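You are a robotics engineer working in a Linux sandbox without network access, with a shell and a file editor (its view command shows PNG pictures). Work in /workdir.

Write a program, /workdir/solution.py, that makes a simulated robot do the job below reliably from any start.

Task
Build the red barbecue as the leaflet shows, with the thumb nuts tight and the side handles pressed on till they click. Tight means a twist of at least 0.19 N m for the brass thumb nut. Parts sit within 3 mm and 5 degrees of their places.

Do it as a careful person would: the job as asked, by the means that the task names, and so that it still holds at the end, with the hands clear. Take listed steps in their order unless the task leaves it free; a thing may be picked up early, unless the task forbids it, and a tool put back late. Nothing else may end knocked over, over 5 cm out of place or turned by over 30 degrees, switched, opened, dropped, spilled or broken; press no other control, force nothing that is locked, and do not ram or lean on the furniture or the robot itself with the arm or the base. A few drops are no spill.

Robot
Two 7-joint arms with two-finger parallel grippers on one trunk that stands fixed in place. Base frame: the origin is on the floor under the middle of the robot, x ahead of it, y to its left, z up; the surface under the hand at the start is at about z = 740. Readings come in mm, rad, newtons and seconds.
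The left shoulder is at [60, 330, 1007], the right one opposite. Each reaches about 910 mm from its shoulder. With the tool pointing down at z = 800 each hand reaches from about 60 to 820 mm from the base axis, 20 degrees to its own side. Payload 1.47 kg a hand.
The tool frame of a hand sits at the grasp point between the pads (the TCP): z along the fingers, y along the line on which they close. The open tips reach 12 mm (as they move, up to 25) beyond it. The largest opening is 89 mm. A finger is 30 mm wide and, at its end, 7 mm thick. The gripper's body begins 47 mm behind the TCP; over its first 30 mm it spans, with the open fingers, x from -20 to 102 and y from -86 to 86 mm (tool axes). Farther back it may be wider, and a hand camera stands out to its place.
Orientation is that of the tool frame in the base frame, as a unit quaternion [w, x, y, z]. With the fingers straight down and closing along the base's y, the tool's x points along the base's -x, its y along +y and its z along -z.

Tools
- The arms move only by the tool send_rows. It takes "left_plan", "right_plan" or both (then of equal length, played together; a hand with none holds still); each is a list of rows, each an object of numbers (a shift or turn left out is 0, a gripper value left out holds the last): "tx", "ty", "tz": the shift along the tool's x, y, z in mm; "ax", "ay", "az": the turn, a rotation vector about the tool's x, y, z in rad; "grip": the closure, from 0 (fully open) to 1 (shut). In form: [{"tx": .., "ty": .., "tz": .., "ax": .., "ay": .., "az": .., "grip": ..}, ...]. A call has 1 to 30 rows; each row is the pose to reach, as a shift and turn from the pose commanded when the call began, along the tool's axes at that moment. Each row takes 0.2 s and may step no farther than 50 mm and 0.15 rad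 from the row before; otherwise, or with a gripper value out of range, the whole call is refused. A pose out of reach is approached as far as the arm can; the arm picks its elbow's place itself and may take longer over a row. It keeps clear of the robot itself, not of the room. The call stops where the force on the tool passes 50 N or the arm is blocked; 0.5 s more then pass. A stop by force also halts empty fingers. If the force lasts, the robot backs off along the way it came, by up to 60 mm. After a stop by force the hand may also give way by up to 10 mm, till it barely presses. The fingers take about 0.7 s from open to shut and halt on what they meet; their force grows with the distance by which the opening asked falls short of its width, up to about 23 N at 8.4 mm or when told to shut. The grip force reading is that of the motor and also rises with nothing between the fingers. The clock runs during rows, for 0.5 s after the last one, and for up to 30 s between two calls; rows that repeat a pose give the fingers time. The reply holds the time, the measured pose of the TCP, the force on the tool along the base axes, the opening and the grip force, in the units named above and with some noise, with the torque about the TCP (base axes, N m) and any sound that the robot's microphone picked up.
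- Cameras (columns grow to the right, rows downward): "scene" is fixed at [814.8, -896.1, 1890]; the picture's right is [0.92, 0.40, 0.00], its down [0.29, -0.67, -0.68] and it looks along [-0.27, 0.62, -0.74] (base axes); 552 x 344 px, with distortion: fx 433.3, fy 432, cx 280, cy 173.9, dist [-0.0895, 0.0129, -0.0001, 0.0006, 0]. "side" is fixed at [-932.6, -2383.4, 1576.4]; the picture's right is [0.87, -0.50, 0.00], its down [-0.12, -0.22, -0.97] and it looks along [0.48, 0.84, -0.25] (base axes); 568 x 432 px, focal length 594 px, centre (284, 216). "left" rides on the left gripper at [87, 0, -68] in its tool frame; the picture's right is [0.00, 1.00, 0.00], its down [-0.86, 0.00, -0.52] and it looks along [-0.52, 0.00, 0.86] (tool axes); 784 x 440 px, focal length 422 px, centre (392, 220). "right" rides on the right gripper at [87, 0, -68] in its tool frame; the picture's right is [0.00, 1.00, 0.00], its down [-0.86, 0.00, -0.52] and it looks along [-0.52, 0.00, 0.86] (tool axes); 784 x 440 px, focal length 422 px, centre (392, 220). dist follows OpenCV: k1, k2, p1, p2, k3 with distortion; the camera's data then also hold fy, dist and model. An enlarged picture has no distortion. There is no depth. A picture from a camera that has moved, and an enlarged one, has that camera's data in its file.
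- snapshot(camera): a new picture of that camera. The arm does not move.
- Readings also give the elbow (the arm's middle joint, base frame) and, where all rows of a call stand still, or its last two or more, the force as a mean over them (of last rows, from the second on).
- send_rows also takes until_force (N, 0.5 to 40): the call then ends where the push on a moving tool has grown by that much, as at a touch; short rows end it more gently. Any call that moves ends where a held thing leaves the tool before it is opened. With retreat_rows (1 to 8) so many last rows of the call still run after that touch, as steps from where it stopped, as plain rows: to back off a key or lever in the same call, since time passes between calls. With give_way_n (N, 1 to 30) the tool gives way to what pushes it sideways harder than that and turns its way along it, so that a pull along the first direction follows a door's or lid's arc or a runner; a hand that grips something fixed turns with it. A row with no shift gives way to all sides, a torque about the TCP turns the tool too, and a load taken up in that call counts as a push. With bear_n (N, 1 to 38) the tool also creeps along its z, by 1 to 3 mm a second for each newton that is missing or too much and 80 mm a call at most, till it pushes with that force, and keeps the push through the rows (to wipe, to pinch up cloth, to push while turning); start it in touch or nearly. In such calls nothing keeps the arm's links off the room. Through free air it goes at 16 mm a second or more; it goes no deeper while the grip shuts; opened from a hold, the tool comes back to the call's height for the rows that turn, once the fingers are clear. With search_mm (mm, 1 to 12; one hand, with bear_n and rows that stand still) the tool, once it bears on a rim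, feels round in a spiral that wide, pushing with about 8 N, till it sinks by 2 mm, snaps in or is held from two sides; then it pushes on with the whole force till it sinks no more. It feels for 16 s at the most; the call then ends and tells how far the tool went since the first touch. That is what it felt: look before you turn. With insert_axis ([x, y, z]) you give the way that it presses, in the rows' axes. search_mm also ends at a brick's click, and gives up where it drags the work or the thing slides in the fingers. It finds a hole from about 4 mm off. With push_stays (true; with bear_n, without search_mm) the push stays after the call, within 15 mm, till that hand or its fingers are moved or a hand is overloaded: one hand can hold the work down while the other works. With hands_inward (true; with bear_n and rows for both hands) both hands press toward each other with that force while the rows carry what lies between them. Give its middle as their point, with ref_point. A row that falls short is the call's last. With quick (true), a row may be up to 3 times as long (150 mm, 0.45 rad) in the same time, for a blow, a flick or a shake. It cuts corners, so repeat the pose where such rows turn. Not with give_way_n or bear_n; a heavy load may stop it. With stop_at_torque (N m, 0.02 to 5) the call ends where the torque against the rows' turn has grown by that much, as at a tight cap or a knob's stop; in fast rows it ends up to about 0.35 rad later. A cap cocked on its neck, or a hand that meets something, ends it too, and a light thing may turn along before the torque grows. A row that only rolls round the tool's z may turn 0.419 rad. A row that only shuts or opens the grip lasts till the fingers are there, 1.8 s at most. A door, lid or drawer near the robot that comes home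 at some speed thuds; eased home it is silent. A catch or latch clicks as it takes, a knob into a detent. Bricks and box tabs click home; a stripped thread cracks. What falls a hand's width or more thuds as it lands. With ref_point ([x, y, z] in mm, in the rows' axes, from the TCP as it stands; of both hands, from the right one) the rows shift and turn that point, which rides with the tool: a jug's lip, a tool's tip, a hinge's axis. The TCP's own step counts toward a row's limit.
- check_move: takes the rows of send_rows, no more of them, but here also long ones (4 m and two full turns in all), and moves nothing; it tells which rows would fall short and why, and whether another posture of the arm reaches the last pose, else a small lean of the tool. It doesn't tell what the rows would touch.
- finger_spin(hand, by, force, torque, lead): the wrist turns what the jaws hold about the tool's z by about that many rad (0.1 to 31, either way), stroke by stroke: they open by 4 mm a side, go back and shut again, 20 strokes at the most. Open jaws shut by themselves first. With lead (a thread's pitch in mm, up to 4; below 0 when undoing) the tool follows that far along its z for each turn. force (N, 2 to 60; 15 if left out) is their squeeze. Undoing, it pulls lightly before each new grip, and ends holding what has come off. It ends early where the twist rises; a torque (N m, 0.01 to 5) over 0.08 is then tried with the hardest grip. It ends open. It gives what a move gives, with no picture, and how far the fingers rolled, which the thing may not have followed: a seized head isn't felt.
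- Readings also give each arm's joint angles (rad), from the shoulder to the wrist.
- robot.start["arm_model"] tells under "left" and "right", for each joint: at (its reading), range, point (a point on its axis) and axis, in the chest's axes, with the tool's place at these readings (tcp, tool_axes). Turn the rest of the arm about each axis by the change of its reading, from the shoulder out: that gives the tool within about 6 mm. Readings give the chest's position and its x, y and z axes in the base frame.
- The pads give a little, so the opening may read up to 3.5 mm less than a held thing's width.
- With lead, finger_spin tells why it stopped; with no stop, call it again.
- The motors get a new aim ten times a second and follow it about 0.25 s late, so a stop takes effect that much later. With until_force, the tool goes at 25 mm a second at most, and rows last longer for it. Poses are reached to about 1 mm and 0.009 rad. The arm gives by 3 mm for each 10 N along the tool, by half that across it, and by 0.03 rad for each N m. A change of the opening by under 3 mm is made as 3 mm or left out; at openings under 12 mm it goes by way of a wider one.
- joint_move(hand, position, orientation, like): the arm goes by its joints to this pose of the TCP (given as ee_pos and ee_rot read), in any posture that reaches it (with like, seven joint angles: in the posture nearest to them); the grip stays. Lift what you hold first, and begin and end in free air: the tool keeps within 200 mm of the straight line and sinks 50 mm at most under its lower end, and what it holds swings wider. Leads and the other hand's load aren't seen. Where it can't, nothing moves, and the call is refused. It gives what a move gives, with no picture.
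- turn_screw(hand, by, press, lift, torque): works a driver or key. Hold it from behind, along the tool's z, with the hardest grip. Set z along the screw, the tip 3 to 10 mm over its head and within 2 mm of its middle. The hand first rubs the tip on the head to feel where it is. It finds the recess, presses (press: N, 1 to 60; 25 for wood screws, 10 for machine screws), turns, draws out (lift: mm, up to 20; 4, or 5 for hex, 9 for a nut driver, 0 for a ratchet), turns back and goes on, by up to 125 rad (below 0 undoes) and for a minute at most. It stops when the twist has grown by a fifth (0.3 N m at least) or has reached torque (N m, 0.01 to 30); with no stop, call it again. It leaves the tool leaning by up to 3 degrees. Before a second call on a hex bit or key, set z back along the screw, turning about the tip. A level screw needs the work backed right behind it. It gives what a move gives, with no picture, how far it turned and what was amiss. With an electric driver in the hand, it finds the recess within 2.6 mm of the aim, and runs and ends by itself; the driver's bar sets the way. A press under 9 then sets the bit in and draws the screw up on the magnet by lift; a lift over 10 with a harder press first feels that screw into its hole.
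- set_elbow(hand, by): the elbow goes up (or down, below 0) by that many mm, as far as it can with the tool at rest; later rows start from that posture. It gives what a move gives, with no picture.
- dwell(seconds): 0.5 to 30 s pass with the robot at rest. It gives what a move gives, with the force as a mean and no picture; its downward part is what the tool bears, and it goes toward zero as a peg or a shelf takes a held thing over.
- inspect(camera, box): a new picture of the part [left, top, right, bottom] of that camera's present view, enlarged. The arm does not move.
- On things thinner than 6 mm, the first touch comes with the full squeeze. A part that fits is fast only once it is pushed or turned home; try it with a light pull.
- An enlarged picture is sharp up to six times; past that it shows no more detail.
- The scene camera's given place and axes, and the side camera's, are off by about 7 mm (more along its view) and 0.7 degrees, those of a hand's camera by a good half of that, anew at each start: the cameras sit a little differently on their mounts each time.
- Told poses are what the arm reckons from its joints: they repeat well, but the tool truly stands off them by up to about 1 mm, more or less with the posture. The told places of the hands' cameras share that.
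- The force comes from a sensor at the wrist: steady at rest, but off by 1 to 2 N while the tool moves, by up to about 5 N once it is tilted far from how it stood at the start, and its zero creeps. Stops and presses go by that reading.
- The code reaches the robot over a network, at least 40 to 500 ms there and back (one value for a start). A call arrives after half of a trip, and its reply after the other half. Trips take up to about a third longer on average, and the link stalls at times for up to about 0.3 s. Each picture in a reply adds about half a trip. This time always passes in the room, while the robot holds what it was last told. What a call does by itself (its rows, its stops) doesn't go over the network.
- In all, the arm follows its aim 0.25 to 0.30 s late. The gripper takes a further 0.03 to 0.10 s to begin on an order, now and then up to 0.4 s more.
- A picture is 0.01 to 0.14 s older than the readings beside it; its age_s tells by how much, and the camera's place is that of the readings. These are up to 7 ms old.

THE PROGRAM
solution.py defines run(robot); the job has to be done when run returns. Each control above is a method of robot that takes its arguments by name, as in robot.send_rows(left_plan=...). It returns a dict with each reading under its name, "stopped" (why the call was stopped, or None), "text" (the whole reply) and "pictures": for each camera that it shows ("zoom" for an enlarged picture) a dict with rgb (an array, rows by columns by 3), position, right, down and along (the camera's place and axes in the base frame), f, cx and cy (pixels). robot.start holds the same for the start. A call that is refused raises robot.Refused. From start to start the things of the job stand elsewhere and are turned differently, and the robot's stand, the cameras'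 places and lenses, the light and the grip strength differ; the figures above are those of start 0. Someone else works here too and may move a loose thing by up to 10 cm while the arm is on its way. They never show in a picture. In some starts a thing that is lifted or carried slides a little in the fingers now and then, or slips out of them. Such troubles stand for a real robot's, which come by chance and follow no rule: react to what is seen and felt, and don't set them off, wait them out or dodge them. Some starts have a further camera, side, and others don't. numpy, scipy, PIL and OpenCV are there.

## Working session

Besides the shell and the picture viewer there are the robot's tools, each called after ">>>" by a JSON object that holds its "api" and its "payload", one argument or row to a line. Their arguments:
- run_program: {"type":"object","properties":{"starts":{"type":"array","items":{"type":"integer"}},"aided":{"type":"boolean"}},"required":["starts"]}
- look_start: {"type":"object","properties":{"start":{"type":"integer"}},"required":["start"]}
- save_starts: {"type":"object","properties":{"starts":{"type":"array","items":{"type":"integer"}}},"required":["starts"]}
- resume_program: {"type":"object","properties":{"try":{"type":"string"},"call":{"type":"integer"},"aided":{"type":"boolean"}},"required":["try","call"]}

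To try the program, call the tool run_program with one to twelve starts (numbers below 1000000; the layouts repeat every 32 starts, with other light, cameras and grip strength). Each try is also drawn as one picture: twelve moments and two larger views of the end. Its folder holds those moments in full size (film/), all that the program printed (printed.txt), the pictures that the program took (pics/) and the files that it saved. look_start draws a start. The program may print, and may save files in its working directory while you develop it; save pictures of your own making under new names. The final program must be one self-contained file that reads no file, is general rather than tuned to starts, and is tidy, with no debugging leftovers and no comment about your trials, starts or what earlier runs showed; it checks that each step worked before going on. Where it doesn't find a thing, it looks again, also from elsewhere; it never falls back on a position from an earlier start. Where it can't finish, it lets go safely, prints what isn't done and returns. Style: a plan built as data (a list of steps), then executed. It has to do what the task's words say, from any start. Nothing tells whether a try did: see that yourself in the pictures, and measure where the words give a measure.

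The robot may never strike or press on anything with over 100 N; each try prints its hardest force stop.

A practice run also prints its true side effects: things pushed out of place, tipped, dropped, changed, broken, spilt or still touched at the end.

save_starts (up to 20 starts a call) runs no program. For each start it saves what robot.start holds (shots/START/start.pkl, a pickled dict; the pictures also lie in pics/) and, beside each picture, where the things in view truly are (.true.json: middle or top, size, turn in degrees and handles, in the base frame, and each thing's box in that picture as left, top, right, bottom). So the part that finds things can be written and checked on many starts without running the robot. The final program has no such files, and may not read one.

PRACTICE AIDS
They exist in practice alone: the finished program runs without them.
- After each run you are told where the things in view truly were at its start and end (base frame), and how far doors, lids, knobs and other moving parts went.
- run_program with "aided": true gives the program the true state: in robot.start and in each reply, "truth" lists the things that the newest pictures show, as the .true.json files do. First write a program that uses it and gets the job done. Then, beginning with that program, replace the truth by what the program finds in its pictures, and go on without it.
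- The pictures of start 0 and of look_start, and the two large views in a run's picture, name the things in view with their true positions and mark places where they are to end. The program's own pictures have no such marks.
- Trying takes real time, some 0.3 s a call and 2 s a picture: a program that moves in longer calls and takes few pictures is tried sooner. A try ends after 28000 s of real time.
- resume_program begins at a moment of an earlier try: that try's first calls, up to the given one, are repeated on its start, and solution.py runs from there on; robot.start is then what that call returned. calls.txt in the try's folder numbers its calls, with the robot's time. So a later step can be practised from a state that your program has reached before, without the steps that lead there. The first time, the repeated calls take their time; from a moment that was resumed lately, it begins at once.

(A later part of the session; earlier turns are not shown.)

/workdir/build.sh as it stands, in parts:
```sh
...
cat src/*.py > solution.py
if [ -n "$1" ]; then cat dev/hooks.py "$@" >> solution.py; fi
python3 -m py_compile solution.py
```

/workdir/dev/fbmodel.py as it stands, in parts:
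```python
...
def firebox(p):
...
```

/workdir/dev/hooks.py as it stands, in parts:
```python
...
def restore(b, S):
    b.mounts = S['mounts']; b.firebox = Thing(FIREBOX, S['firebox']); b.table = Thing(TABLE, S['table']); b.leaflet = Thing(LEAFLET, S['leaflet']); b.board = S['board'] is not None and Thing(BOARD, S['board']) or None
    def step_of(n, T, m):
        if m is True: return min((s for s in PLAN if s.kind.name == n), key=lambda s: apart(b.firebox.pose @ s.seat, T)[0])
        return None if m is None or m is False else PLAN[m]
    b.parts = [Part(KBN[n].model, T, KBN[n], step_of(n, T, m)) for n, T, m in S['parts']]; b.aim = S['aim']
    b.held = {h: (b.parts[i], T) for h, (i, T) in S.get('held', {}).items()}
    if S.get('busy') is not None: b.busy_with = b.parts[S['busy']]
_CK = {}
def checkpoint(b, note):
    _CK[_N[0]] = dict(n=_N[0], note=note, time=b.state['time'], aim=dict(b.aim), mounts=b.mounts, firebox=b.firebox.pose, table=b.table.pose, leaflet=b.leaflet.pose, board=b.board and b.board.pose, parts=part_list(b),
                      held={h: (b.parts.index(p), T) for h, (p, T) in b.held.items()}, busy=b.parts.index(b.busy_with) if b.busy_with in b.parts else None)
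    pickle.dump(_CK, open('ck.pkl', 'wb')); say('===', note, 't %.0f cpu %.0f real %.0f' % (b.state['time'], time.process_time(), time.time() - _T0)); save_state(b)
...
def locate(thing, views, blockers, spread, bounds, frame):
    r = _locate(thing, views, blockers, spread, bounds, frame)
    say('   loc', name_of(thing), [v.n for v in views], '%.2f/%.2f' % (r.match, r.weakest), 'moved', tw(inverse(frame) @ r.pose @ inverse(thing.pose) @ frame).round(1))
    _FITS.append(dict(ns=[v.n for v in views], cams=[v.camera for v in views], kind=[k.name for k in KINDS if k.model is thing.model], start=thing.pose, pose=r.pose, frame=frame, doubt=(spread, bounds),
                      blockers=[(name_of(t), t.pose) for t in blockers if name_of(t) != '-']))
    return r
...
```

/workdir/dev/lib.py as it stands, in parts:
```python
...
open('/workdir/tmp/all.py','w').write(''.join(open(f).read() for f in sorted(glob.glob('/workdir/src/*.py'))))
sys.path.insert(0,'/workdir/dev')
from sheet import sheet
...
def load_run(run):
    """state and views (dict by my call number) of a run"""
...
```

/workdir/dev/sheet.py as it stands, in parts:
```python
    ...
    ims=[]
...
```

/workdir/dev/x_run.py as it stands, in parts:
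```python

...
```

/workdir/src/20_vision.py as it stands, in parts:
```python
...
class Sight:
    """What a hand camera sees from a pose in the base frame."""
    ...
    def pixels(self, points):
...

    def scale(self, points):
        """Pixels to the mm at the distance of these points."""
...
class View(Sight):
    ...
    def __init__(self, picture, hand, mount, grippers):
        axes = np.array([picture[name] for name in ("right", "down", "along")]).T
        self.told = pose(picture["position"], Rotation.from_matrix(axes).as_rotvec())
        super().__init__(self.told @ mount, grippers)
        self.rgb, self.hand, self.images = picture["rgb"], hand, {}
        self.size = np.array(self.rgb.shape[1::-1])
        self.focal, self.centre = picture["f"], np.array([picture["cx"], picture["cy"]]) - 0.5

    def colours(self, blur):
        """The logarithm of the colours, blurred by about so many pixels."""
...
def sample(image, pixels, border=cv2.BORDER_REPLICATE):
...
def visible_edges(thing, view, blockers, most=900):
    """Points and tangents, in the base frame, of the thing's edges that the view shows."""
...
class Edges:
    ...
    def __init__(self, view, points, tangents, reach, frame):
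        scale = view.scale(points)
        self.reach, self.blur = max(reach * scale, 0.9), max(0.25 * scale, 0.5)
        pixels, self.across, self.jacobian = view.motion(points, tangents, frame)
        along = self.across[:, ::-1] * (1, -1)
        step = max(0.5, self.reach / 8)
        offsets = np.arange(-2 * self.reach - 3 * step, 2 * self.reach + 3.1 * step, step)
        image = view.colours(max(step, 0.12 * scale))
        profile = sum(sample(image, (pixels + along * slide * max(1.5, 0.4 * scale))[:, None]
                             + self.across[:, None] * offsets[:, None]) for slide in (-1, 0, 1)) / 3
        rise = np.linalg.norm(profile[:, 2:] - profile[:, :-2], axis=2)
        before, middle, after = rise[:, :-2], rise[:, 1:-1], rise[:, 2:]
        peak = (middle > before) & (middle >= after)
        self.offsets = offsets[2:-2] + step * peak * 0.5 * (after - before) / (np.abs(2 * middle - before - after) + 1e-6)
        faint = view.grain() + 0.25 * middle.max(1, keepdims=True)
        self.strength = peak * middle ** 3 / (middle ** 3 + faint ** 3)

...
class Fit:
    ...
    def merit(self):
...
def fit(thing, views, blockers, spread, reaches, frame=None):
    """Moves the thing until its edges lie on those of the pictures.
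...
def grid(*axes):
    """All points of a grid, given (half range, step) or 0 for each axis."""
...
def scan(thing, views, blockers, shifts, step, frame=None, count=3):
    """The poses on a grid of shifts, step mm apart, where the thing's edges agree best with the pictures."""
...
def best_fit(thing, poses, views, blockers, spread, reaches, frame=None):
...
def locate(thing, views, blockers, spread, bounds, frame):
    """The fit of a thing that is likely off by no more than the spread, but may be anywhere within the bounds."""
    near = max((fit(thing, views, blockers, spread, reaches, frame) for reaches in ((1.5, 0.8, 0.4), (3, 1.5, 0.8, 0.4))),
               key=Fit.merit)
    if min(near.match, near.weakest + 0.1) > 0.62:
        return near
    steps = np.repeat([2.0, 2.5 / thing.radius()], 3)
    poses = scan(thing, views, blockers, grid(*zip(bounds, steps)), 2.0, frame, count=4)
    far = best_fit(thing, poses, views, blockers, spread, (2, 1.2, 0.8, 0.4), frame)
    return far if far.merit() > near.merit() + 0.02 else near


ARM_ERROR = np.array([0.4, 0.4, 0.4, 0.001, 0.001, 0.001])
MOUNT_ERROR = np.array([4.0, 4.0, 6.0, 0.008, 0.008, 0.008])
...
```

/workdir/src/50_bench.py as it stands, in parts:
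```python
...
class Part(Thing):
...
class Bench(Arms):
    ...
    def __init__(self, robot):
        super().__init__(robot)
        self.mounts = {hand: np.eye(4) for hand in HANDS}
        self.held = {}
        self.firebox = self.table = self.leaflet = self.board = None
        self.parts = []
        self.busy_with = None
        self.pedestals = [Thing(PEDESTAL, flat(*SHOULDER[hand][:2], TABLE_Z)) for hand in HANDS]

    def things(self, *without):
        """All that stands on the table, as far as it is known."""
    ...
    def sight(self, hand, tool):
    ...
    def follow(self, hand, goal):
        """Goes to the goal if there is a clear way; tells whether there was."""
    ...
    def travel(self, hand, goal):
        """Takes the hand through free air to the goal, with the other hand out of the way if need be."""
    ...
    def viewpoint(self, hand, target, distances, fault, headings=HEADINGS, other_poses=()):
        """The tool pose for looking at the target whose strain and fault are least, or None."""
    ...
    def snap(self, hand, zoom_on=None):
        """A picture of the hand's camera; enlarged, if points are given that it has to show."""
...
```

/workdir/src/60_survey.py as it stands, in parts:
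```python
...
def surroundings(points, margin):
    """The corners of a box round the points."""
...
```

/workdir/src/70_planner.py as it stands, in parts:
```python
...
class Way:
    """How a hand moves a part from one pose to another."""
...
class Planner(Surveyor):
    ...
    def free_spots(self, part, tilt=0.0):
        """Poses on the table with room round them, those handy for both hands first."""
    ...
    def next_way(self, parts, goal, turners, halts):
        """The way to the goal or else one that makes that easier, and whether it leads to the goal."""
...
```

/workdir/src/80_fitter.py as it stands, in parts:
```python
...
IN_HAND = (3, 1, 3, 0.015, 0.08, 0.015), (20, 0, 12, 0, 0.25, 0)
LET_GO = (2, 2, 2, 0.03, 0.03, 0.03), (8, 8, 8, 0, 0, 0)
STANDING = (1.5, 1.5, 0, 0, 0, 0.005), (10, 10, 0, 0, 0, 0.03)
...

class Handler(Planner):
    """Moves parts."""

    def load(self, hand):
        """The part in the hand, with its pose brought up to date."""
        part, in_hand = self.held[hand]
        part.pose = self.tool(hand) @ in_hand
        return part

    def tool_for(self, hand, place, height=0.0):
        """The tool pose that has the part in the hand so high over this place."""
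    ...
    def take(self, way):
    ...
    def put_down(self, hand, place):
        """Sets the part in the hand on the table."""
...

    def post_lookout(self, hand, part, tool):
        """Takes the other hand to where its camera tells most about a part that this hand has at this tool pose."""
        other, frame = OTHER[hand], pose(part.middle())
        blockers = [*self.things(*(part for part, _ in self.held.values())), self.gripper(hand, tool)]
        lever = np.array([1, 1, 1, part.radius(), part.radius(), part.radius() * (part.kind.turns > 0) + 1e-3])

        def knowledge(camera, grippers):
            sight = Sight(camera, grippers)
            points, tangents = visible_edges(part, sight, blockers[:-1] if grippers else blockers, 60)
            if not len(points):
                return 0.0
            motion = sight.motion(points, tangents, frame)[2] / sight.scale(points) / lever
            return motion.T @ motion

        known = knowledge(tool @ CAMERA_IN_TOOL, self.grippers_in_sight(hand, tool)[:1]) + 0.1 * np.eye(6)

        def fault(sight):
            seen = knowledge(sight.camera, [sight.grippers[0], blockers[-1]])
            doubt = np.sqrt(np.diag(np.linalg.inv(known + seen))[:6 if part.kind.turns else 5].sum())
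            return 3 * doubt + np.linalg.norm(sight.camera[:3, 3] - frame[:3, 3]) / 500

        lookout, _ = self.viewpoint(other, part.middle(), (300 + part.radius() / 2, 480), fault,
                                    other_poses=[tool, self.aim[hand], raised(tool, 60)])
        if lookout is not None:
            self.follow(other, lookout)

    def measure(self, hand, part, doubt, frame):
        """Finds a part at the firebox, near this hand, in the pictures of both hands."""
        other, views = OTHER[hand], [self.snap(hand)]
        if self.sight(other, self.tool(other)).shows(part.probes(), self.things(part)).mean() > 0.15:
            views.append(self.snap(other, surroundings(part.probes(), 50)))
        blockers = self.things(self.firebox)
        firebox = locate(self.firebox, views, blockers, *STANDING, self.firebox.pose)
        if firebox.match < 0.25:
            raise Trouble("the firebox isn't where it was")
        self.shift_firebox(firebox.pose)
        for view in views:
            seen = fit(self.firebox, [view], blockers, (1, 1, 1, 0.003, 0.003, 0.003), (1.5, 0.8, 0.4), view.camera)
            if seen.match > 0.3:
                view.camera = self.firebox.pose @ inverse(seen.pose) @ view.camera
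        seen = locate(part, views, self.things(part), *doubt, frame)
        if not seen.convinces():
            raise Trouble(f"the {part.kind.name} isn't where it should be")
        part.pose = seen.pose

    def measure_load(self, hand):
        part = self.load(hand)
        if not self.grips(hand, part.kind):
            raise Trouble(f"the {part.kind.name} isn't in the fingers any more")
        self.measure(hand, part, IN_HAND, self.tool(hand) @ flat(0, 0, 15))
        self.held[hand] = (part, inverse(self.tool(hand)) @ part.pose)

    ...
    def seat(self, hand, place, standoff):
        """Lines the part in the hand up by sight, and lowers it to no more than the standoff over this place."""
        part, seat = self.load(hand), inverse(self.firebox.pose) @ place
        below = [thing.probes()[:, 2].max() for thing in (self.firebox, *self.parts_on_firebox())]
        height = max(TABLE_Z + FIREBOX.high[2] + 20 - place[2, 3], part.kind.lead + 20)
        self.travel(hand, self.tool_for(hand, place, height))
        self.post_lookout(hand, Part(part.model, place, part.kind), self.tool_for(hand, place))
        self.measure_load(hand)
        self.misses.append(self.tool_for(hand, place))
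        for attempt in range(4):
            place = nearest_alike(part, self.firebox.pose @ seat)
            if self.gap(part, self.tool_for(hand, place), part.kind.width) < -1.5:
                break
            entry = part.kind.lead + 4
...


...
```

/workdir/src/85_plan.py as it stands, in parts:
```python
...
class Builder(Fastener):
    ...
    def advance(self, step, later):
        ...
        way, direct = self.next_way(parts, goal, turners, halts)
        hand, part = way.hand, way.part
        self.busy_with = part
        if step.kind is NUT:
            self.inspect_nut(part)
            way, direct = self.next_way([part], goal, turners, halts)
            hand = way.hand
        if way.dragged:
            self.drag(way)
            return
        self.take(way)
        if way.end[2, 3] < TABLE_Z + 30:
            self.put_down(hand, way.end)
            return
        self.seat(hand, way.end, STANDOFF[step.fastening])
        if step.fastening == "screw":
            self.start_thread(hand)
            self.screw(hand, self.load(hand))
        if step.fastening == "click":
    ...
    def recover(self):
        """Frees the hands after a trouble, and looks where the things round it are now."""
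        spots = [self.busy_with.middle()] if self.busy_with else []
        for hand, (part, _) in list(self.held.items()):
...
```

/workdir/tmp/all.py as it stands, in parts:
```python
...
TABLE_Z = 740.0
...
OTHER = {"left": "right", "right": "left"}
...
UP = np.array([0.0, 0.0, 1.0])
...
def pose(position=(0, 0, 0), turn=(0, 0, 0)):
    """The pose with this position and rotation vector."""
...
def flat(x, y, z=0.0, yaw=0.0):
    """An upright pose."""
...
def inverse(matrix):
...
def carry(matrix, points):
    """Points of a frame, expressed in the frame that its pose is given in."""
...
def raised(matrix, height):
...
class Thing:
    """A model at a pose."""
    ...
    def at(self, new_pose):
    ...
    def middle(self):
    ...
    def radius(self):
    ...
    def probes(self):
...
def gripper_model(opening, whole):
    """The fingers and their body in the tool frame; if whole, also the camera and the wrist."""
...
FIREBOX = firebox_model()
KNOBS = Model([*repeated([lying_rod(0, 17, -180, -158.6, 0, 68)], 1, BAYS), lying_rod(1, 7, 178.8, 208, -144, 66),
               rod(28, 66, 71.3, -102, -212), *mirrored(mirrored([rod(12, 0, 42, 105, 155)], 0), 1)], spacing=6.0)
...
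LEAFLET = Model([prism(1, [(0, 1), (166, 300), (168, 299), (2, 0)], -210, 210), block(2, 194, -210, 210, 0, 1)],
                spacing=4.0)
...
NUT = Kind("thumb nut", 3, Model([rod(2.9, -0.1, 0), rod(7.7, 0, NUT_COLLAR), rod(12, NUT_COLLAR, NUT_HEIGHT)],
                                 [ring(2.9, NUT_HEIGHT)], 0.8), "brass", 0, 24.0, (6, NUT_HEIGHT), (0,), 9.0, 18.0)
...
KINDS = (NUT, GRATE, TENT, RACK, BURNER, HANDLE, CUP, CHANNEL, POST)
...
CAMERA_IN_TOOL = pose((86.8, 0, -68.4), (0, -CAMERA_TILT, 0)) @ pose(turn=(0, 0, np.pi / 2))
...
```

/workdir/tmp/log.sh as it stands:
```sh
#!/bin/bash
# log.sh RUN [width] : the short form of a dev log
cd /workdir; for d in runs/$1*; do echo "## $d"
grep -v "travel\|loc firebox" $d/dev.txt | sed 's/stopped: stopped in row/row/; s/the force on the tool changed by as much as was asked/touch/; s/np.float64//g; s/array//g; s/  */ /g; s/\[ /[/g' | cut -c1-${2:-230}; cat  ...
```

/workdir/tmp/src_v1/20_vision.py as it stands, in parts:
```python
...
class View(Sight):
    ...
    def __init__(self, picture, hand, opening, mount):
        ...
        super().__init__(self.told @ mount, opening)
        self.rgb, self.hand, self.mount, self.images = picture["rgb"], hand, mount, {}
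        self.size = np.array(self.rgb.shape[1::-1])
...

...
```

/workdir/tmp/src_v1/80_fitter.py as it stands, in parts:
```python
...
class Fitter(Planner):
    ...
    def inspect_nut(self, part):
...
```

```bash
cd /workdir; tmp/log.sh 028; grep "loc firebox" runs/028*/dev.txt | cut -c1-120
```

```text
## runs/028_start65
[231] resumed 024_start65 11 376.5 372.4
[231] === STEP 11 right grate t 372 cpu 1 real 119
[231] WAY left cost 0.67 lean -0.19 from [385. 309. 741.] to [611. -130. 845.] direct
[233] loc grate [233] 0.75/0.75 moved [0.5 -0. -1. 0.7 4.5 2.8]
[236] === TROUBLE the fingers met something on their way round the grate t 381 cpu 1 real 124
[247] review lost [('grate', ([385., 309., 747.]))]
[247] missing []
[247] === STEP 11 right grate t 399 cpu 4 real 140
[247] WAY right cost 0.57 lean -0.00 from [345. 272. 740.] to [611. -130. 845.] direct
[251] loc grate [251] 0.74/0.74 moved [0.2 1.5 0.8 2.3 3. -2.8]
[256] took F [0.1 0. -7.4] w 59.2
[261] loc grate [260, 261] 0.57/0.51 moved [1. -0.8 1. 10.9 5.4 -1.4]
[266] loc grate [265, 266] 0.58/0.45 moved [-0.8 -0.2 -0.7 2.6 -2.3 2.2]
[266] misfit 0.9 [-0.3 0.3 -0.3 7.6 -0.9 4. ]
[270] loc grate [269, 270] 0.62/0.47 moved [0.4 -0.5 -0. -3.5 2.1 -0.8]
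[270] misfit 0.6 [0. -0.2 -0.4 4.2 1.3 3.2]
[270] === STEP 12 middle grate t 438 cpu 11 real 181
[270] WAY left cost 0.06 lean -0.00 from [423. 467. 740.] to [605. -12. 845.] direct
[272] loc grate [272] 0.73/0.73 moved [-0.4 0.2 0.2 1.3 1.5 0.7]
[277] took F [-0.1 0.1 -8.6] w 59.2
[284] loc grate [283, 284] 0.50/0.42 moved [0.3 0.2 0.6 -9.1 1.3 1.9]
[289] loc grate [288, 289] 0.58/0.46 moved [-0.1 0.3 -0.2 -4. -5.5 -3.2]
[289] misfit 1.1 [0.3 -0.2 -0.4 -5.2 4.1 5.9]
[293] loc grate [292, 293] 0.63/0.43 moved [0.6 -0.2 -0.2 1.6 -1.1 -2.5]
[293] misfit 1.4 [1. -0.3 -0.7 -3.6 2.9 3.4]
[293] === STEP 13 left grate t 480 cpu 18 real 224
[293] WAY left cost 0.04 lean -0.00 from [635. 363. 740.] to [598. 105. 845.] direct
[296] loc grate [296] 0.71/0.62 moved [0.1 0.8 -0.4 -2.3 1.8 -0.5]
[301] took F [0.2 0.1 -8.7] w 59.2
[307] loc grate [306, 307] 0.55/0.40 moved [-0.6 0.1 0.4 -3.8 0.4 0.1]
[312] loc grate [311, 312] 0.58/0.49 moved [-5.3 0.4 -0.8 5.1 6.6 5.2]
[312] misfit 5.4 [-5.3 -0.5 -0.2 -0.5 -2.9 -3. ]
[317] send_rows row 2 (left hand): it sank and bears again, or is held from two sides | the left tool went since the first touch: [-4.7, 1.2, -3.9] ('left', ([2.1, -1.1, -3.2]), (866.4))
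[319] loc grate [318, 319] 0.57/0.47 moved [-2. -0.1 -0.2 -6.1 63. 0.7]
[319] misfit 7.3 [-7.2 0.7 -0. -4.8 4.1 4.1]
[324] send_rows stopped: None | the left tool went since the first touch: [10.2, 1.8, 0.3] ('left', ([-2.6, -0.6, -2.1]), (868.7))
[326] loc grate [325, 326] 0.57/0.48 moved [-1.1 -0.7 1.4 -4.2 38.1 -5. ]
[326] misfit 11.6 [9.8 1.7 0.6 -2.5 -42.2 5.2]
[332] loc grate [331, 332] 0.60/0.53 moved [6.7 0.3 -1.3 -3.5 33.3 -1.4]
[332] misfit 10.5 [8.5 -0.5 0.9 -4.2 -41.5 -11.7]
[333] === TROUBLE the grate doesn't go into its seat t 559 cpu 30 real 352
[334] Traceback (most recent call last):
 File "solution.py", line 2014, in run
 try: b.advance(PLAN[k], PLAN[k + 1:])
 ~~~~~~~~~^^^^^^^^^^^^^^^^^^^^^^^
 File "solution.py", line 1885, in advance
 self.seat(hand, way.end, STANDOFF[step.fastening])
 ~~~~~~~~~^^^^^^^^^^^^^^^^^^^^^^^^^^^^^^^^^^^^^^^^^
 File "solution.py", line 1729, in seat
 raise Trouble(f"the {part.kind.name} doesn't go into its seat")
<run_path>.Trouble: the grate doesn't go into its seat

During handling of the above exception, another exception occurred:

Traceback (most recent call last):
 File "solution.py", line 2016, in run
 checkpoint(b, f'TROUBLE {e}'); b.recover()
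 ~~~~~~~~~^^
 File "solution.py", line 1910, in recover
 self.put_down(hand, min((self.stance(hand, part, spot, inverse(self.held[hand][1]))
 ~~~~~~~~~~~~~^^^^^^^^^^^^^^^^^^^^^^^^^^^^^^^^^^^^^^^^^^^^^^^^^^^^^^^^^^^^^^^^^^^^^^
 File "solution.py", line 1639, in put_down
 File "solution.py", line 1574, in tool_for
 return raised(place, height) @ inverse(self.held[hand][1])
 ~~~~~~^^^^^^^^^^^^^^^
 File "solution.py", line 55, in raised
 return pose((0, 0, height)) @ matrix
 ~~~~~~~~~~~~~~~~~~~~~^~~~~~~~
ValueError: matmul: Input operand 1 does not have enough dimensions (has 0, gufunc core with signature (n?,k),(k,m?)->(n?,m?) requires 1)

[261]    loc firebox [260, 261] 0.54/0.55 moved [ 0.7  0.3  0.  -0.   0.   0.8]
[266]    loc firebox [265, 266] 0.52/0.50 moved [ 0.2 -0.2  0.  -0.   0.  -4.6]
[270]    loc firebox [269, 270] 0.47/0.45 moved [-0.4  0.1  0.  -0.   0.   1. ]
[284]    loc firebox [283, 284] 0.50/0.49 moved [-1.5 -0.6  0.  -0.  -0.   2.2]
[289]    loc firebox [288, 289] 0.52/0.52 moved [-0.1  0.1  0.  -0.  -0.  -0.9]
[293]    loc firebox [292, 293] 0.48/0.48 moved [ 0.  -0.  -0.  -0.  -0.   0.4]
[307]    loc firebox [306, 307] 0.50/0.47 moved [ 0.7 -0.3  0.  -0.  -0.   0.9]
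[312]    loc firebox [311, 312] 0.53/0.47 moved [ 0.2  0.2 -0.  -0.  -0.  -3. ]
[319]    loc firebox [318, 319] 0.43/0.42 moved [-0.6  0.2 -0.  -0.  -0.  -3.4]
[326]    loc firebox [325, 326] 0.46/0.44 moved [ 0.6  0.  -0.  -0.  -0.   3.7]
[332]    loc firebox [331, 332] 0.43/0.42 moved [ 0.1 -0.1 -0.  -0.  -0.   2.5]
```

```bash
cd /workdir; python3 tmp/show.py 028 306 307 311 312 318 319
```

```text
(no output)
```

View /workdir/tmp/a.png

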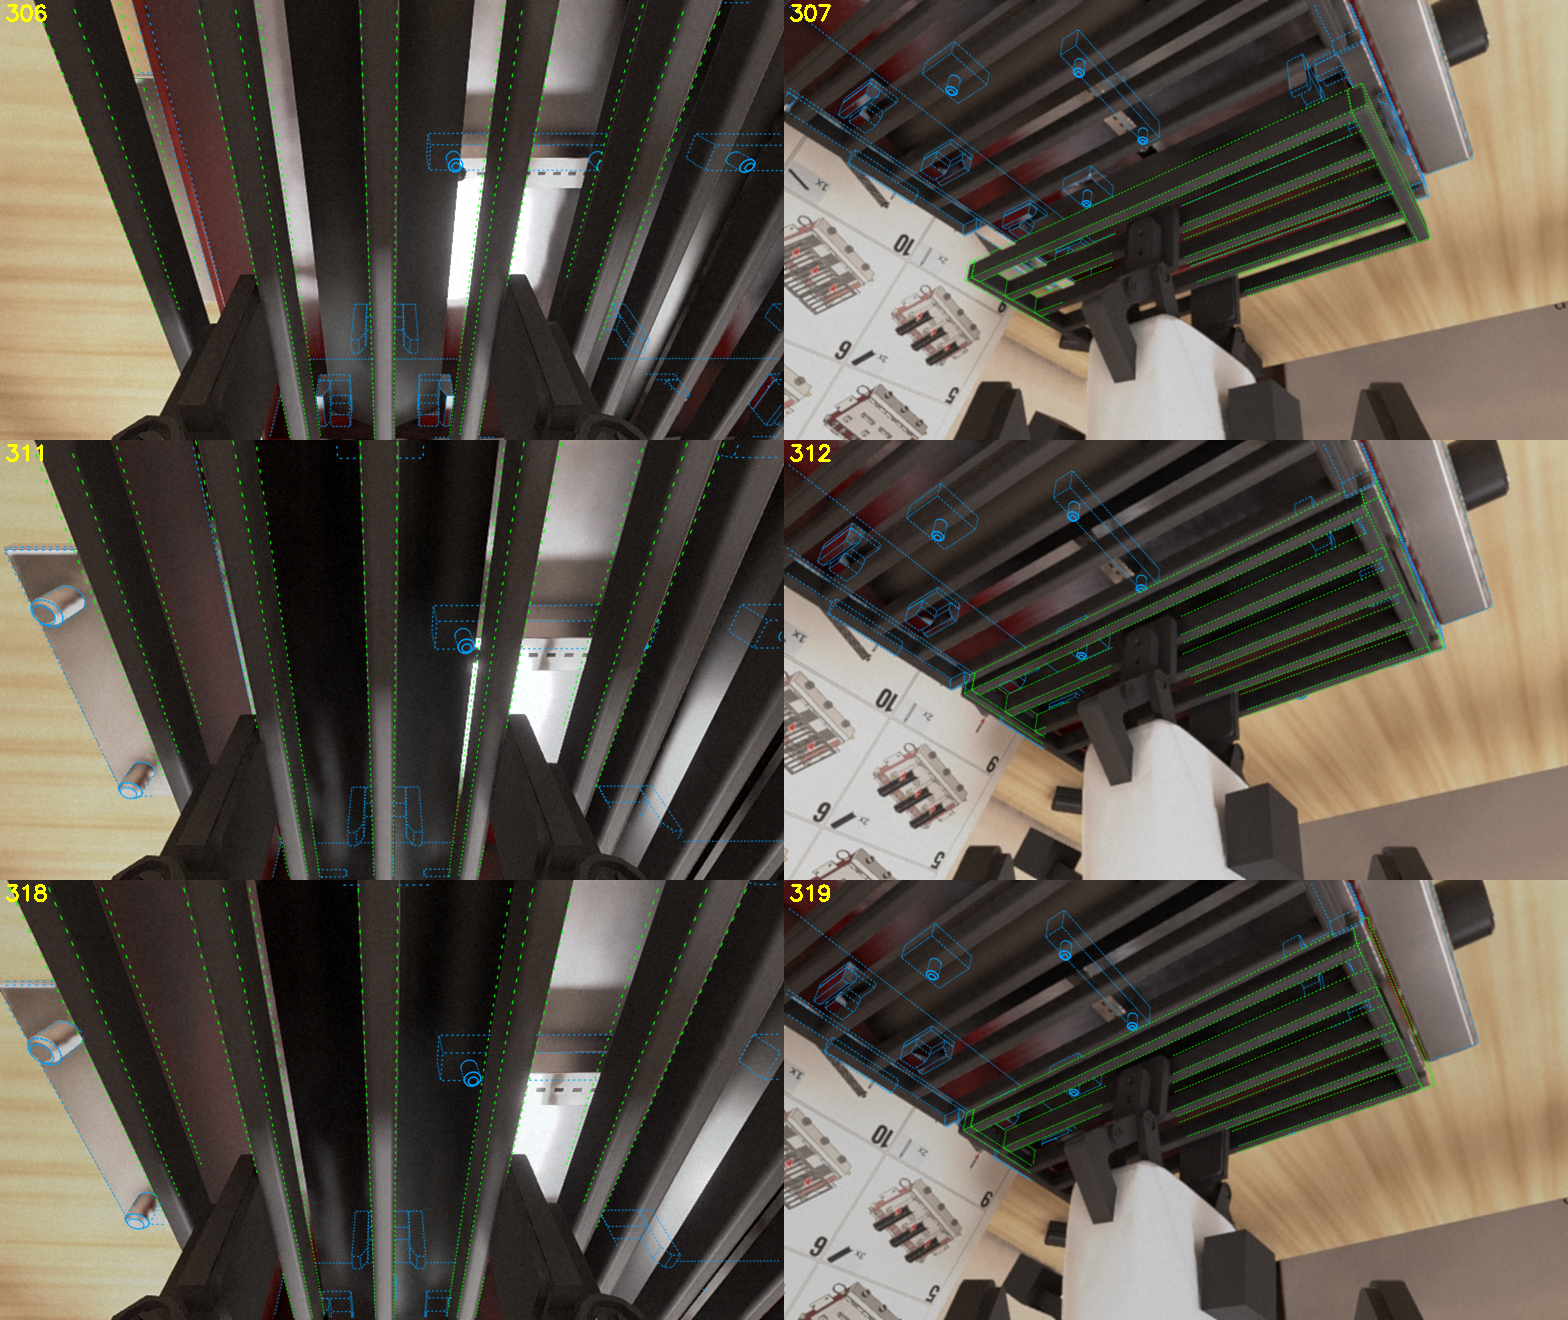

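```bash
cd /workdir; cat >> dev/lib.py <<'E'
def replay(S,W,n):
    """thing, views, blockers, record of the part's locate that used view n"""
    K={k.name:k for k in KINDS}; f=[f for f in S['fits'] if n in f['ns'] and f['kind']][-1]
    views=[W[m] for m in f['ns']]
    for v,c in zip(views,f['cams']): v.camera=c
    bl=[]
    for name,T in f['blockers']: bl+=[Thing(FIREBOX,T),Thing(KNOBS,T)] if name=='firebox' else [Part(K[name].model,T,K[name])]
    bl+=[Thing(LEAFLET,S['leaflet'])]
    k=K[f['kind'][0]]; return Part(k.model,f['start'],k),views,bl,f
E
cat > tmp/land.py <<'E'
import sys; sys.path.insert(0,'/workdir/dev')
from lib import *
S,W=load_run(sys.argv[1])
for n in map(int,sys.argv[2:]):
    t,views,bl,f=replay(S,W,n); out=[]
    for dx in (-9,-6,-3,0,3,6,9):
        r=fit(t.at(t.pose@flat(dx,0,0)),views,bl,f['doubt'][0],(1.2,.7,.4),f['frame'])
        out.append('%.1f:%.2f/%.2f'%((inverse(t.pose)@r.pose)[0,3],r.match,r.weakest))
    print(n,*out)
E
python3 tmp/land.py 028 260 265 269 283 288 292 306 311 318 325 331
```

```text
260 -9.5:0.53/0.22 -4.3:0.56/0.37 -4.2:0.56/0.39 1.0:0.58/0.51 1.1:0.58/0.50 7.4:0.57/0.48 7.5:0.57/0.46
265 -6.8:0.57/0.35 -6.1:0.57/0.38 -0.9:0.59/0.46 -0.8:0.58/0.45 5.4:0.58/0.40 5.8:0.58/0.42 8.6:0.57/0.33
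269 -6.7:0.60/0.30 -5.6:0.60/0.39 -0.3:0.62/0.44 0.4:0.62/0.47 0.8:0.62/0.48 5.9:0.59/0.40 6.8:0.59/0.42
283 -7.9:0.49/0.39 -6.2:0.49/0.36 -3.9:0.47/0.34 0.2:0.50/0.43 2.0:0.50/0.46 6.7:0.48/0.22 8.7:0.48/0.26
288 -7.7:0.58/0.56 -7.3:0.58/0.49 -4.8:0.57/0.47 -0.1:0.58/0.46 1.7:0.57/0.40 6.2:0.55/0.22 8.2:0.54/0.27
292 -7.3:0.64/0.63 -7.3:0.64/0.62 -2.6:0.63/0.31 0.6:0.63/0.43 1.9:0.61/0.30 4.4:0.60/0.25 9.1:0.58/0.27
306 -8.6:0.54/0.34 -7.3:0.54/0.36 -2.4:0.55/0.29 -0.6:0.55/0.40 1.0:0.55/0.46 7.2:0.53/0.28 8.0:0.51/0.19
311 -8.1:0.56/0.38 -6.5:0.56/0.35 -4.1:0.57/0.37 0.5:0.58/0.40 1.1:0.57/0.35 5.4:0.55/0.22 8.8:0.55/0.30
318 -9.2:0.33/0.28 -3.8:0.35/0.37 -3.4:0.35/0.38 -0.9:0.34/0.36 4.9:0.35/0.36 5.0:0.35/0.37 8.6:0.34/0.30
325 -8.8:0.46/0.17 -3.8:0.49/0.42 -1.1:0.51/0.45 1.5:0.52/0.36 3.1:0.53/0.30 7.9:0.54/0.46 7.9:0.57/0.46
331 -8.0:0.56/0.43 -6.2:0.55/0.29 -0.8:0.58/0.44 -0.7:0.57/0.44 2.7:0.57/0.36 7.1:0.60/0.54 8.6:0.59/0.45
```

```bash
cd /workdir; cat > tmp/ed.py <<'E'
def sub(f,a,b,n=1):
    f='/workdir/'+f; s=open(f).read(); assert a in s,(f,a); open(f,'w').write(s.replace(a,b) if n==0 else s.replace(a,b,n))
def between(f,a,b,new):
    f='/workdir/'+f; s=open(f).read(); i=s.index(a); j=s.index(b,i+1) if b else len(s); open(f,'w').write(s[:i]+new+s[j:])
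E
cat > tmp/e1.py <<'E'
from ed import *
V='src/20_vision.py'
sub(V,'''        self.rgb, self.hand, self.images = picture["rgb"], hand, {}
''','''        self.rgb, self.hand, self.images = picture["rgb"], hand, {}
        self.before = None      # an earlier view from the same place; what that shows too is background
''')
between(V,'        image = view.colours(max(step, 0.12 * scale))','        before, middle, after','''        spots = self.across[:, None] * offsets[:, None] + along[:, None] * max(1.5, 0.4 * scale) * np.c_[-1:2][..., None, None]

        def steps_in(picture, pixels):
            profile = sum(sample(picture.colours(max(step, 0.12 * scale)), pixels[:, None] + line) for line in spots) / 3
            return profile[:, 2:] - profile[:, :-2]

        steps = steps_in(view, pixels)
        rise = np.linalg.norm(steps, axis=2)
        if view.before:
            same = view.before.pixels(carry(view.told @ view.mount @ inverse(view.camera), points))
            rise = np.minimum(rise, np.linalg.norm(steps - steps_in(view.before, same), axis=2))
''')
sub(V,'self.rgb, self.hand, self.images = picture["rgb"], hand, {}','self.rgb, self.hand, self.mount, self.images = picture["rgb"], hand, mount, {}')
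between(V,'    near = max((fit(','ARM_ERROR','''    near = fit(thing, views, blockers, spread, (1.5, 0.8, 0.4), frame)
    if min(near.match, near.weakest + 0.1) > 0.62:
        return near
    steps = np.repeat([2.0, 2.5 / thing.radius()], 3)
    poses = scan(thing, views, blockers, grid(*zip(bounds, steps)), 2.0, frame, count=4)
    far = best_fit(thing, poses, views, blockers, spread, (2, 1.2, 0.8, 0.4), frame)
    return far if far.merit() > near.merit() + 0.05 else near


''')
F='src/80_fitter.py'
sub(F,'''LET_GO = (2, 2, 2, 0.03, 0.03, 0.03), (8, 8, 8, 0, 0, 0)''','''SETTLED = (0.7, 0.7, 1, 0.01, 0.05, 0.01), (0, 0, 8, 0, 0.15, 0)
LET_GO = (1, 1, 2, 0.03, 0.03, 0.01), (0, 0, 8, 0, 0, 0)''')
between(F,'    def post_lookout(','        blockers = self.things(self.firebox)','''    def post_lookout(self, way):
        """Takes the other hand to where its camera will tell most about the part at the end of the way."""
        hand, other, tool = way.hand, OTHER[way.hand], way.end @ way.hold
        part, blockers = way.part.at(way.end), self.things(way.part)
        gripper = Thing(gripper_model(round(way.part.kind.width), True), tool)
        frame, hover = pose(part.middle()), hover_height(way.part, way.end)
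        lever = np.array([1, 1, 1, part.radius(), part.radius(), part.radius() * (way.part.kind.turns > 0) + 1e-3])

        def knowledge(sight):
            points, tangents = visible_edges(part, sight, blockers, 60)
            motion = sight.motion(points, tangents, frame)[2] / sight.scale(points) / lever if len(points) else np.zeros((1, 6))
            return motion.T @ motion

        fingers = Thing(gripper_model(round(way.part.kind.width), False), tool)
        known = knowledge(Sight(tool @ CAMERA_IN_TOOL, [fingers])) + 0.1 * np.eye(6)

        def fault(sight):
            seen = knowledge(Sight(sight.camera, [sight.grippers[0], gripper]))
            doubt = np.sqrt(np.diag(np.linalg.inv(known + seen))[:6 if way.part.kind.turns else 5].sum())
            return 3 * doubt + np.linalg.norm(sight.camera[:3, 3] - frame[:3, 3]) / 500

        stance, _ = self.viewpoint(other, part.middle() + UP * hover / 3, (300 + part.radius() / 2, 480), fault,
                                   other_poses=[tool, raised(tool, hover), raised(tool, hover + 50)])
        self.lookout = None
        if stance is not None:
            self.travel(other, stance)
            zone = surroundings(np.vstack([part.probes(), part.probes() + UP * hover]), 40)
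            self.lookout = (stance, zone, self.snap(other, zone))

    def measure(self, hand, part, doubt, frame):
        """Finds a part at the firebox, near this hand, in the pictures of both hands."""
        views = [self.snap(hand)]
        if self.lookout and self.follow(OTHER[hand], self.lookout[0]):
            views.append(self.snap(OTHER[hand], self.lookout[1]))
''')
sub(F,'''        seen = locate(part, views, self.things(part), *doubt, frame)
''','''        for view in views[1:]:
            view.before = self.lookout[2]
        seen = locate(part, views, self.things(part), *doubt, frame)
''')
sub(F,'''    def measure_load(self, hand):''','''    def measure_load(self, hand, doubt):''')
sub(F,'self.measure(hand, part, IN_HAND, self','self.measure(hand, part, doubt, self')
between(F,'        below = [thing','        self.misses.append(self.tool_for(hand, place))','''        self.travel(hand, self.tool_for(hand, place, hover_height(part, place)))
        self.measure_load(hand, IN_HAND)
''')
sub(F,'''            self.measure_load(hand)
            if misfit''','''            self.measure_load(hand, SETTLED)
            if misfit''')
sub(F,'''class Handler(Planner):
    """Moves parts."""
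''','''def hover_height(part, place):
    """How high over its seat a part is clear of the firebox."""
    return max(TABLE_Z + FIREBOX.high[2] + 20 - place[2, 3], part.kind.lead + 20)


class Handler(Planner):
    """Moves parts."""

    def __init__(self, robot):
        super().__init__(robot)
        self.lookout = None     # the watching hand's pose, what it has to see, and its view before the part came
''')
P='src/85_plan.py'
sub(P,'''        self.take(way)
        if way.end[2, 3] < TABLE_Z + 30:
            self.put_down(hand, way.end)
            return
''','''        if way.end[2, 3] < TABLE_Z + 30:
            self.take(way)
            self.put_down(hand, way.end)
            return
        self.post_lookout(way)
        self.take(way)
''')
sub(P,'''        hand, part = way.hand, way.part
        self.busy_with = part
        if step.kind is NUT:
            self.inspect_nut(part)
            way, direct = self.next_way([part], goal, turners, halts)
            hand = way.hand
''','''        self.way, part = way, way.part
        if step.kind is NUT:
            self.inspect_nut(part)
            way, direct = self.next_way([part], goal, turners, halts)
        self.way, hand = way, way.hand
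''')
sub(P,'spots = [self.busy_with.middle()] if self.busy_with else []','spots = [self.way.part.middle()]')
between(P,'                self.put_down(hand, min(','            else:\n','''                places = (self.stance(hand, part, spot, self.way.hold)[1] for spot in self.free_spots(part))
                self.put_down(hand, next((place for place in places if place is not None), self.way.start))
''')
sub('src/50_bench.py','        self.busy_with = None\n','')
sub('src/80_fitter.py','        self.lookout = None     #','        self.way = None         # the latest way that was begun\n        self.lookout = None     #')
H='dev/hooks.py'
sub(H,"if S.get('busy') is not None: b.busy_with = b.parts[S['busy']]","if S.get('way') is not None: b.way = Way(0, b.parts[S['way'][0]], *S['way'][1:])")
sub(H,"busy=b.parts.index(b.busy_with) if b.busy_with in b.parts else None)","way=(b.parts.index(b.way.part), b.way.hand, b.way.hold, b.way.start, b.way.end) if b.way and b.way.part in b.parts else None)")
sub(H,"start=thing.pose,","before=[v.before and v.before.n for v in views], start=thing.pose,")
sub('dev/lib.py',"    bl=[]\n","    for v,m in zip(views,f.get('before',[])): v.before=m and W[m]\n    bl=[]\n")
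E
cd tmp && python3 e1.py && cd .. && echo "range(14,20)" > tmp/last.txt && echo "028_start65 293" > tmp/resume.txt && ./build.sh dev/x_run.py; python3 tmp/land.py 028 288; grep -n "^29[2-4]\|^ *29[2-4]" runs/028_start65/calls.txt | cut -c1-150;  echo "range(13,20)" > tmp/last.txt
```

```text
288 -7.7:0.58/0.56 -7.3:0.58/0.49 -4.8:0.57/0.47 -0.1:0.58/0.46 1.7:0.57/0.40 6.2:0.55/0.22 8.2:0.54/0.27
292:292 479.7 s snapshot
293:293 479.9 s inspect
294:294 483.4 s joint_move
```

>>> {"api": "resume_program", "payload": {
  "try": "028_start65",
  "call": 293,
  "aided": true
}}

```text
start 65: the program ran to its end; ended at 696 s after 139 calls; force stops 0; side effects: none; picture: runs/029_start65/film.png
truly, at the start (base frame, mm): red firebox middle [591.0, -23.0, 796.0], turned -87.0 degrees; short burner tube middle [368.0, -307.0, 749.0], turned -81.0 degrees; short heat tent middle [588.0, -492.0, 750.0], turned -3.0 degrees; narrow iron grate middle [386.0, 309.0, 746.0], turned -94.0 degrees; short burner tube middle [379.0, -375.0, 749.0], turned -85.0 degrees; short heat tent middle [681.0, -478.0, 750.0], turned -3.0 degrees; narrow iron grate middle [424.0, 467.0, 746.0], turned -90.0 degrees; short burner tube middle [365.0, -451.0, 749.0], turned -82.0 degrees; short heat tent middle [844.0, -482.0, 750.0], turned -47.0 degrees; narrow iron grate middle [635.0, 363.0, 746.0], turned -4.0 degrees; flame channel middle [339.0, 200.0, 747.0], turned 2.0 degrees; rack post middle [494.0, -523.0, 806.0], turned -88.0 degrees; flame channel middle [393.0, -104.0, 747.0], turned -110.0 degrees; rack post middle [496.0, -573.0, 806.0], turned -88.0 degrees; warming rack middle [302.0, -40.0, 748.0], turned -90.0 degrees; grease cup middle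 [754.0, -315.0, 761.0], turned 99.0 degrees
truly, at the end (base frame, mm): red firebox middle [591.0, -23.0, 796.0], turned -87.0 degrees; short burner tube middle [597.0, 105.0, 804.0], turned -87.0 degrees; short heat tent middle [606.0, -13.0, 830.0], turned 93.0 degrees; narrow iron grate middle [611.0, -131.0, 851.0], turned -87.0 degrees; short burner tube middle [602.0, -13.0, 804.0], turned -87.0 degrees; short heat tent middle [599.0, 105.0, 830.0], turned 93.0 degrees; narrow iron grate middle [605.0, -13.0, 851.0], turned -87.0 degrees; short heat tent middle [612.0, -130.0, 830.0], turned -87.0 degrees; narrow iron grate middle [599.0, 105.0, 851.0], turned -87.0 degrees; flame channel middle [614.0, 46.0, 805.0], turned 93.0 degrees; rack post middle [494.0, -523.0, 806.0], turned -88.0 degrees; flame channel middle [392.0, -104.0, 747.0], turned -111.0 degrees; rack post middle [496.0, -573.0, 806.0], turned -88.0 degrees; warming rack middle [302.0, -40.0, 748.0], turned -90.0 degrees; grease cup middle [754.0, -315.0, 761.0], turned 99.0 degrees; brass thumb nut middle [360.0, -570.0, 761.0], turned -132.0 degrees
```

```bash
cd /workdir; tmp/log.sh 029
```

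```text
## runs/029_start65
[293] resumed 028_start65 293 479.6 479.9
[293] === STEP 13 left grate t 480 cpu 0 real 83
[293] WAY left cost 0.04 lean -0.00 from [635. 363. 740.] to [598. 105. 845.] direct
[298] loc grate [298] 0.71/0.60 moved [0.3 1.4 -0.4 -2.9 2.1 -0.3]
[303] took F [-0.2 -0.2 -8.8] w 59.2
[308] loc grate [307, 308] 0.53/0.46 moved [-1.3 -0.1 0. -6. 3.4 0.2]
[313] loc grate [312, 313] 0.59/0.49 moved [0.3 0.2 -0.5 -1.5 -5.2 2.1]
[313] misfit 1.3 [0.2 -0.4 -0.5 -5.4 5.8 1.6]
[317] loc grate [316, 317] 0.66/0.48 moved [-0.1 0.3 0.2 2.4 -3.5 -2.9]
[317] misfit 0.6 [0.1 -0.1 -0.3 -3.2 2.2 -1.3]
[317] === STEP 14 left side handle t 511 cpu 3 real 112
[317] WAY left cost 0.96 lean 0.00 from [735. 493. 740.] to [594. 197. 819.] direct
[323] loc side handle [323] 0.69/0.60 moved [-0.5 1.4 0. -1.4 0.1 5.8]
[328] took F [0.1 -0.1 -1. ] w 24.1
[332] loc side handle [331, 332] 0.58/0.42 moved [-0.7 0.7 -1.7 31. -14.4 0.2]
[337] loc side handle [336, 337] 0.54/0.42 moved [0.3 0.1 -0.3 -0.3 -6.2 -0.3]
[337] misfit 1.1 [0.9 -0.6 2.8 0.3 3.5 -1.9]
[338] send_rows stopped: None | heard: snap ('left', ([-5.3, 0.1, 14.1]), (852.9))
[344] send_rows stopped: None | ('left', ([-5.8, 1.3, 12.9]), (865.9))
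[345] send_rows stopped: None | ('left', ([-10.8, 2.9, 22.6]), (865.7))
[346] send_rows stopped: None | ('left', ([-14.9, 4.5, 33.5]), (865.7))
[349] loc side handle [348, 349] 0.54/0.34 moved [0.4 -1.6 1.1 -83.6 16.7 1.3]
[349] misfit 3.5 [0. -2.5 1.1 -82.6 21.1 1.3]
[349] === STEP 14 left side handle t 563 cpu 6 real 163
[349] WAY left cost 2.41 lean -0.02 from [594. 194. 820.] to [594. 197. 819.] direct
[353] loc side handle [353] 0.61/0.39 moved [-0.2 0.6 -0.4 0.4 0.4 -3.1]
[356] === TROUBLE the fingers met something on their way round the side handle t 574 cpu 9 real 174
[369] review lost []
[369] missing []
[369] === STEP 14 left side handle t 592 cpu 10 real 188
[369] WAY left cost 2.40 lean -0.02 from [594. 195. 817.] to [594. 197. 819.] direct
[372] loc side handle [372] 0.71/0.71 moved [0.1 0.1 0.3 0. -0.2 2. ]
[375] === TROUBLE the fingers met something on their way round the side handle t 602 cpu 13 real 200
[388] review lost []
[388] missing []
[388] === STEP 14 left side handle t 621 cpu 14 real 214
[388] WAY left cost 2.40 lean 0.18 from [594. 195. 816.] to [594. 197. 819.] direct
[393] loc side handle [393] 0.65/0.55 moved [0.4 -0.2 0.3 -0.1 0.3 1.2]
[396] === TROUBLE the fingers met something on their way round the side handle t 635 cpu 17 real 227
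[408] review lost []
[408] missing []
[408] === STEP 14 left side handle t 654 cpu 18 real 243
[408] WAY left cost 2.41 lean -0.22 from [594. 195. 815.] to [594. 197. 819.] direct
[413] loc side handle [413] 0.63/0.52 moved [-0.1 -0.4 1.3 0.4 -0.4 2.2]
[416] === TROUBLE the fingers met something on their way round the side handle t 669 cpu 21 real 256
[429] review lost []
[429] missing []
[429] NOT DONE 14
[429] === END t 688 cpu 22 real 274
[430] REFUSED joint_move was refused: it found no way there; nothing moved
```

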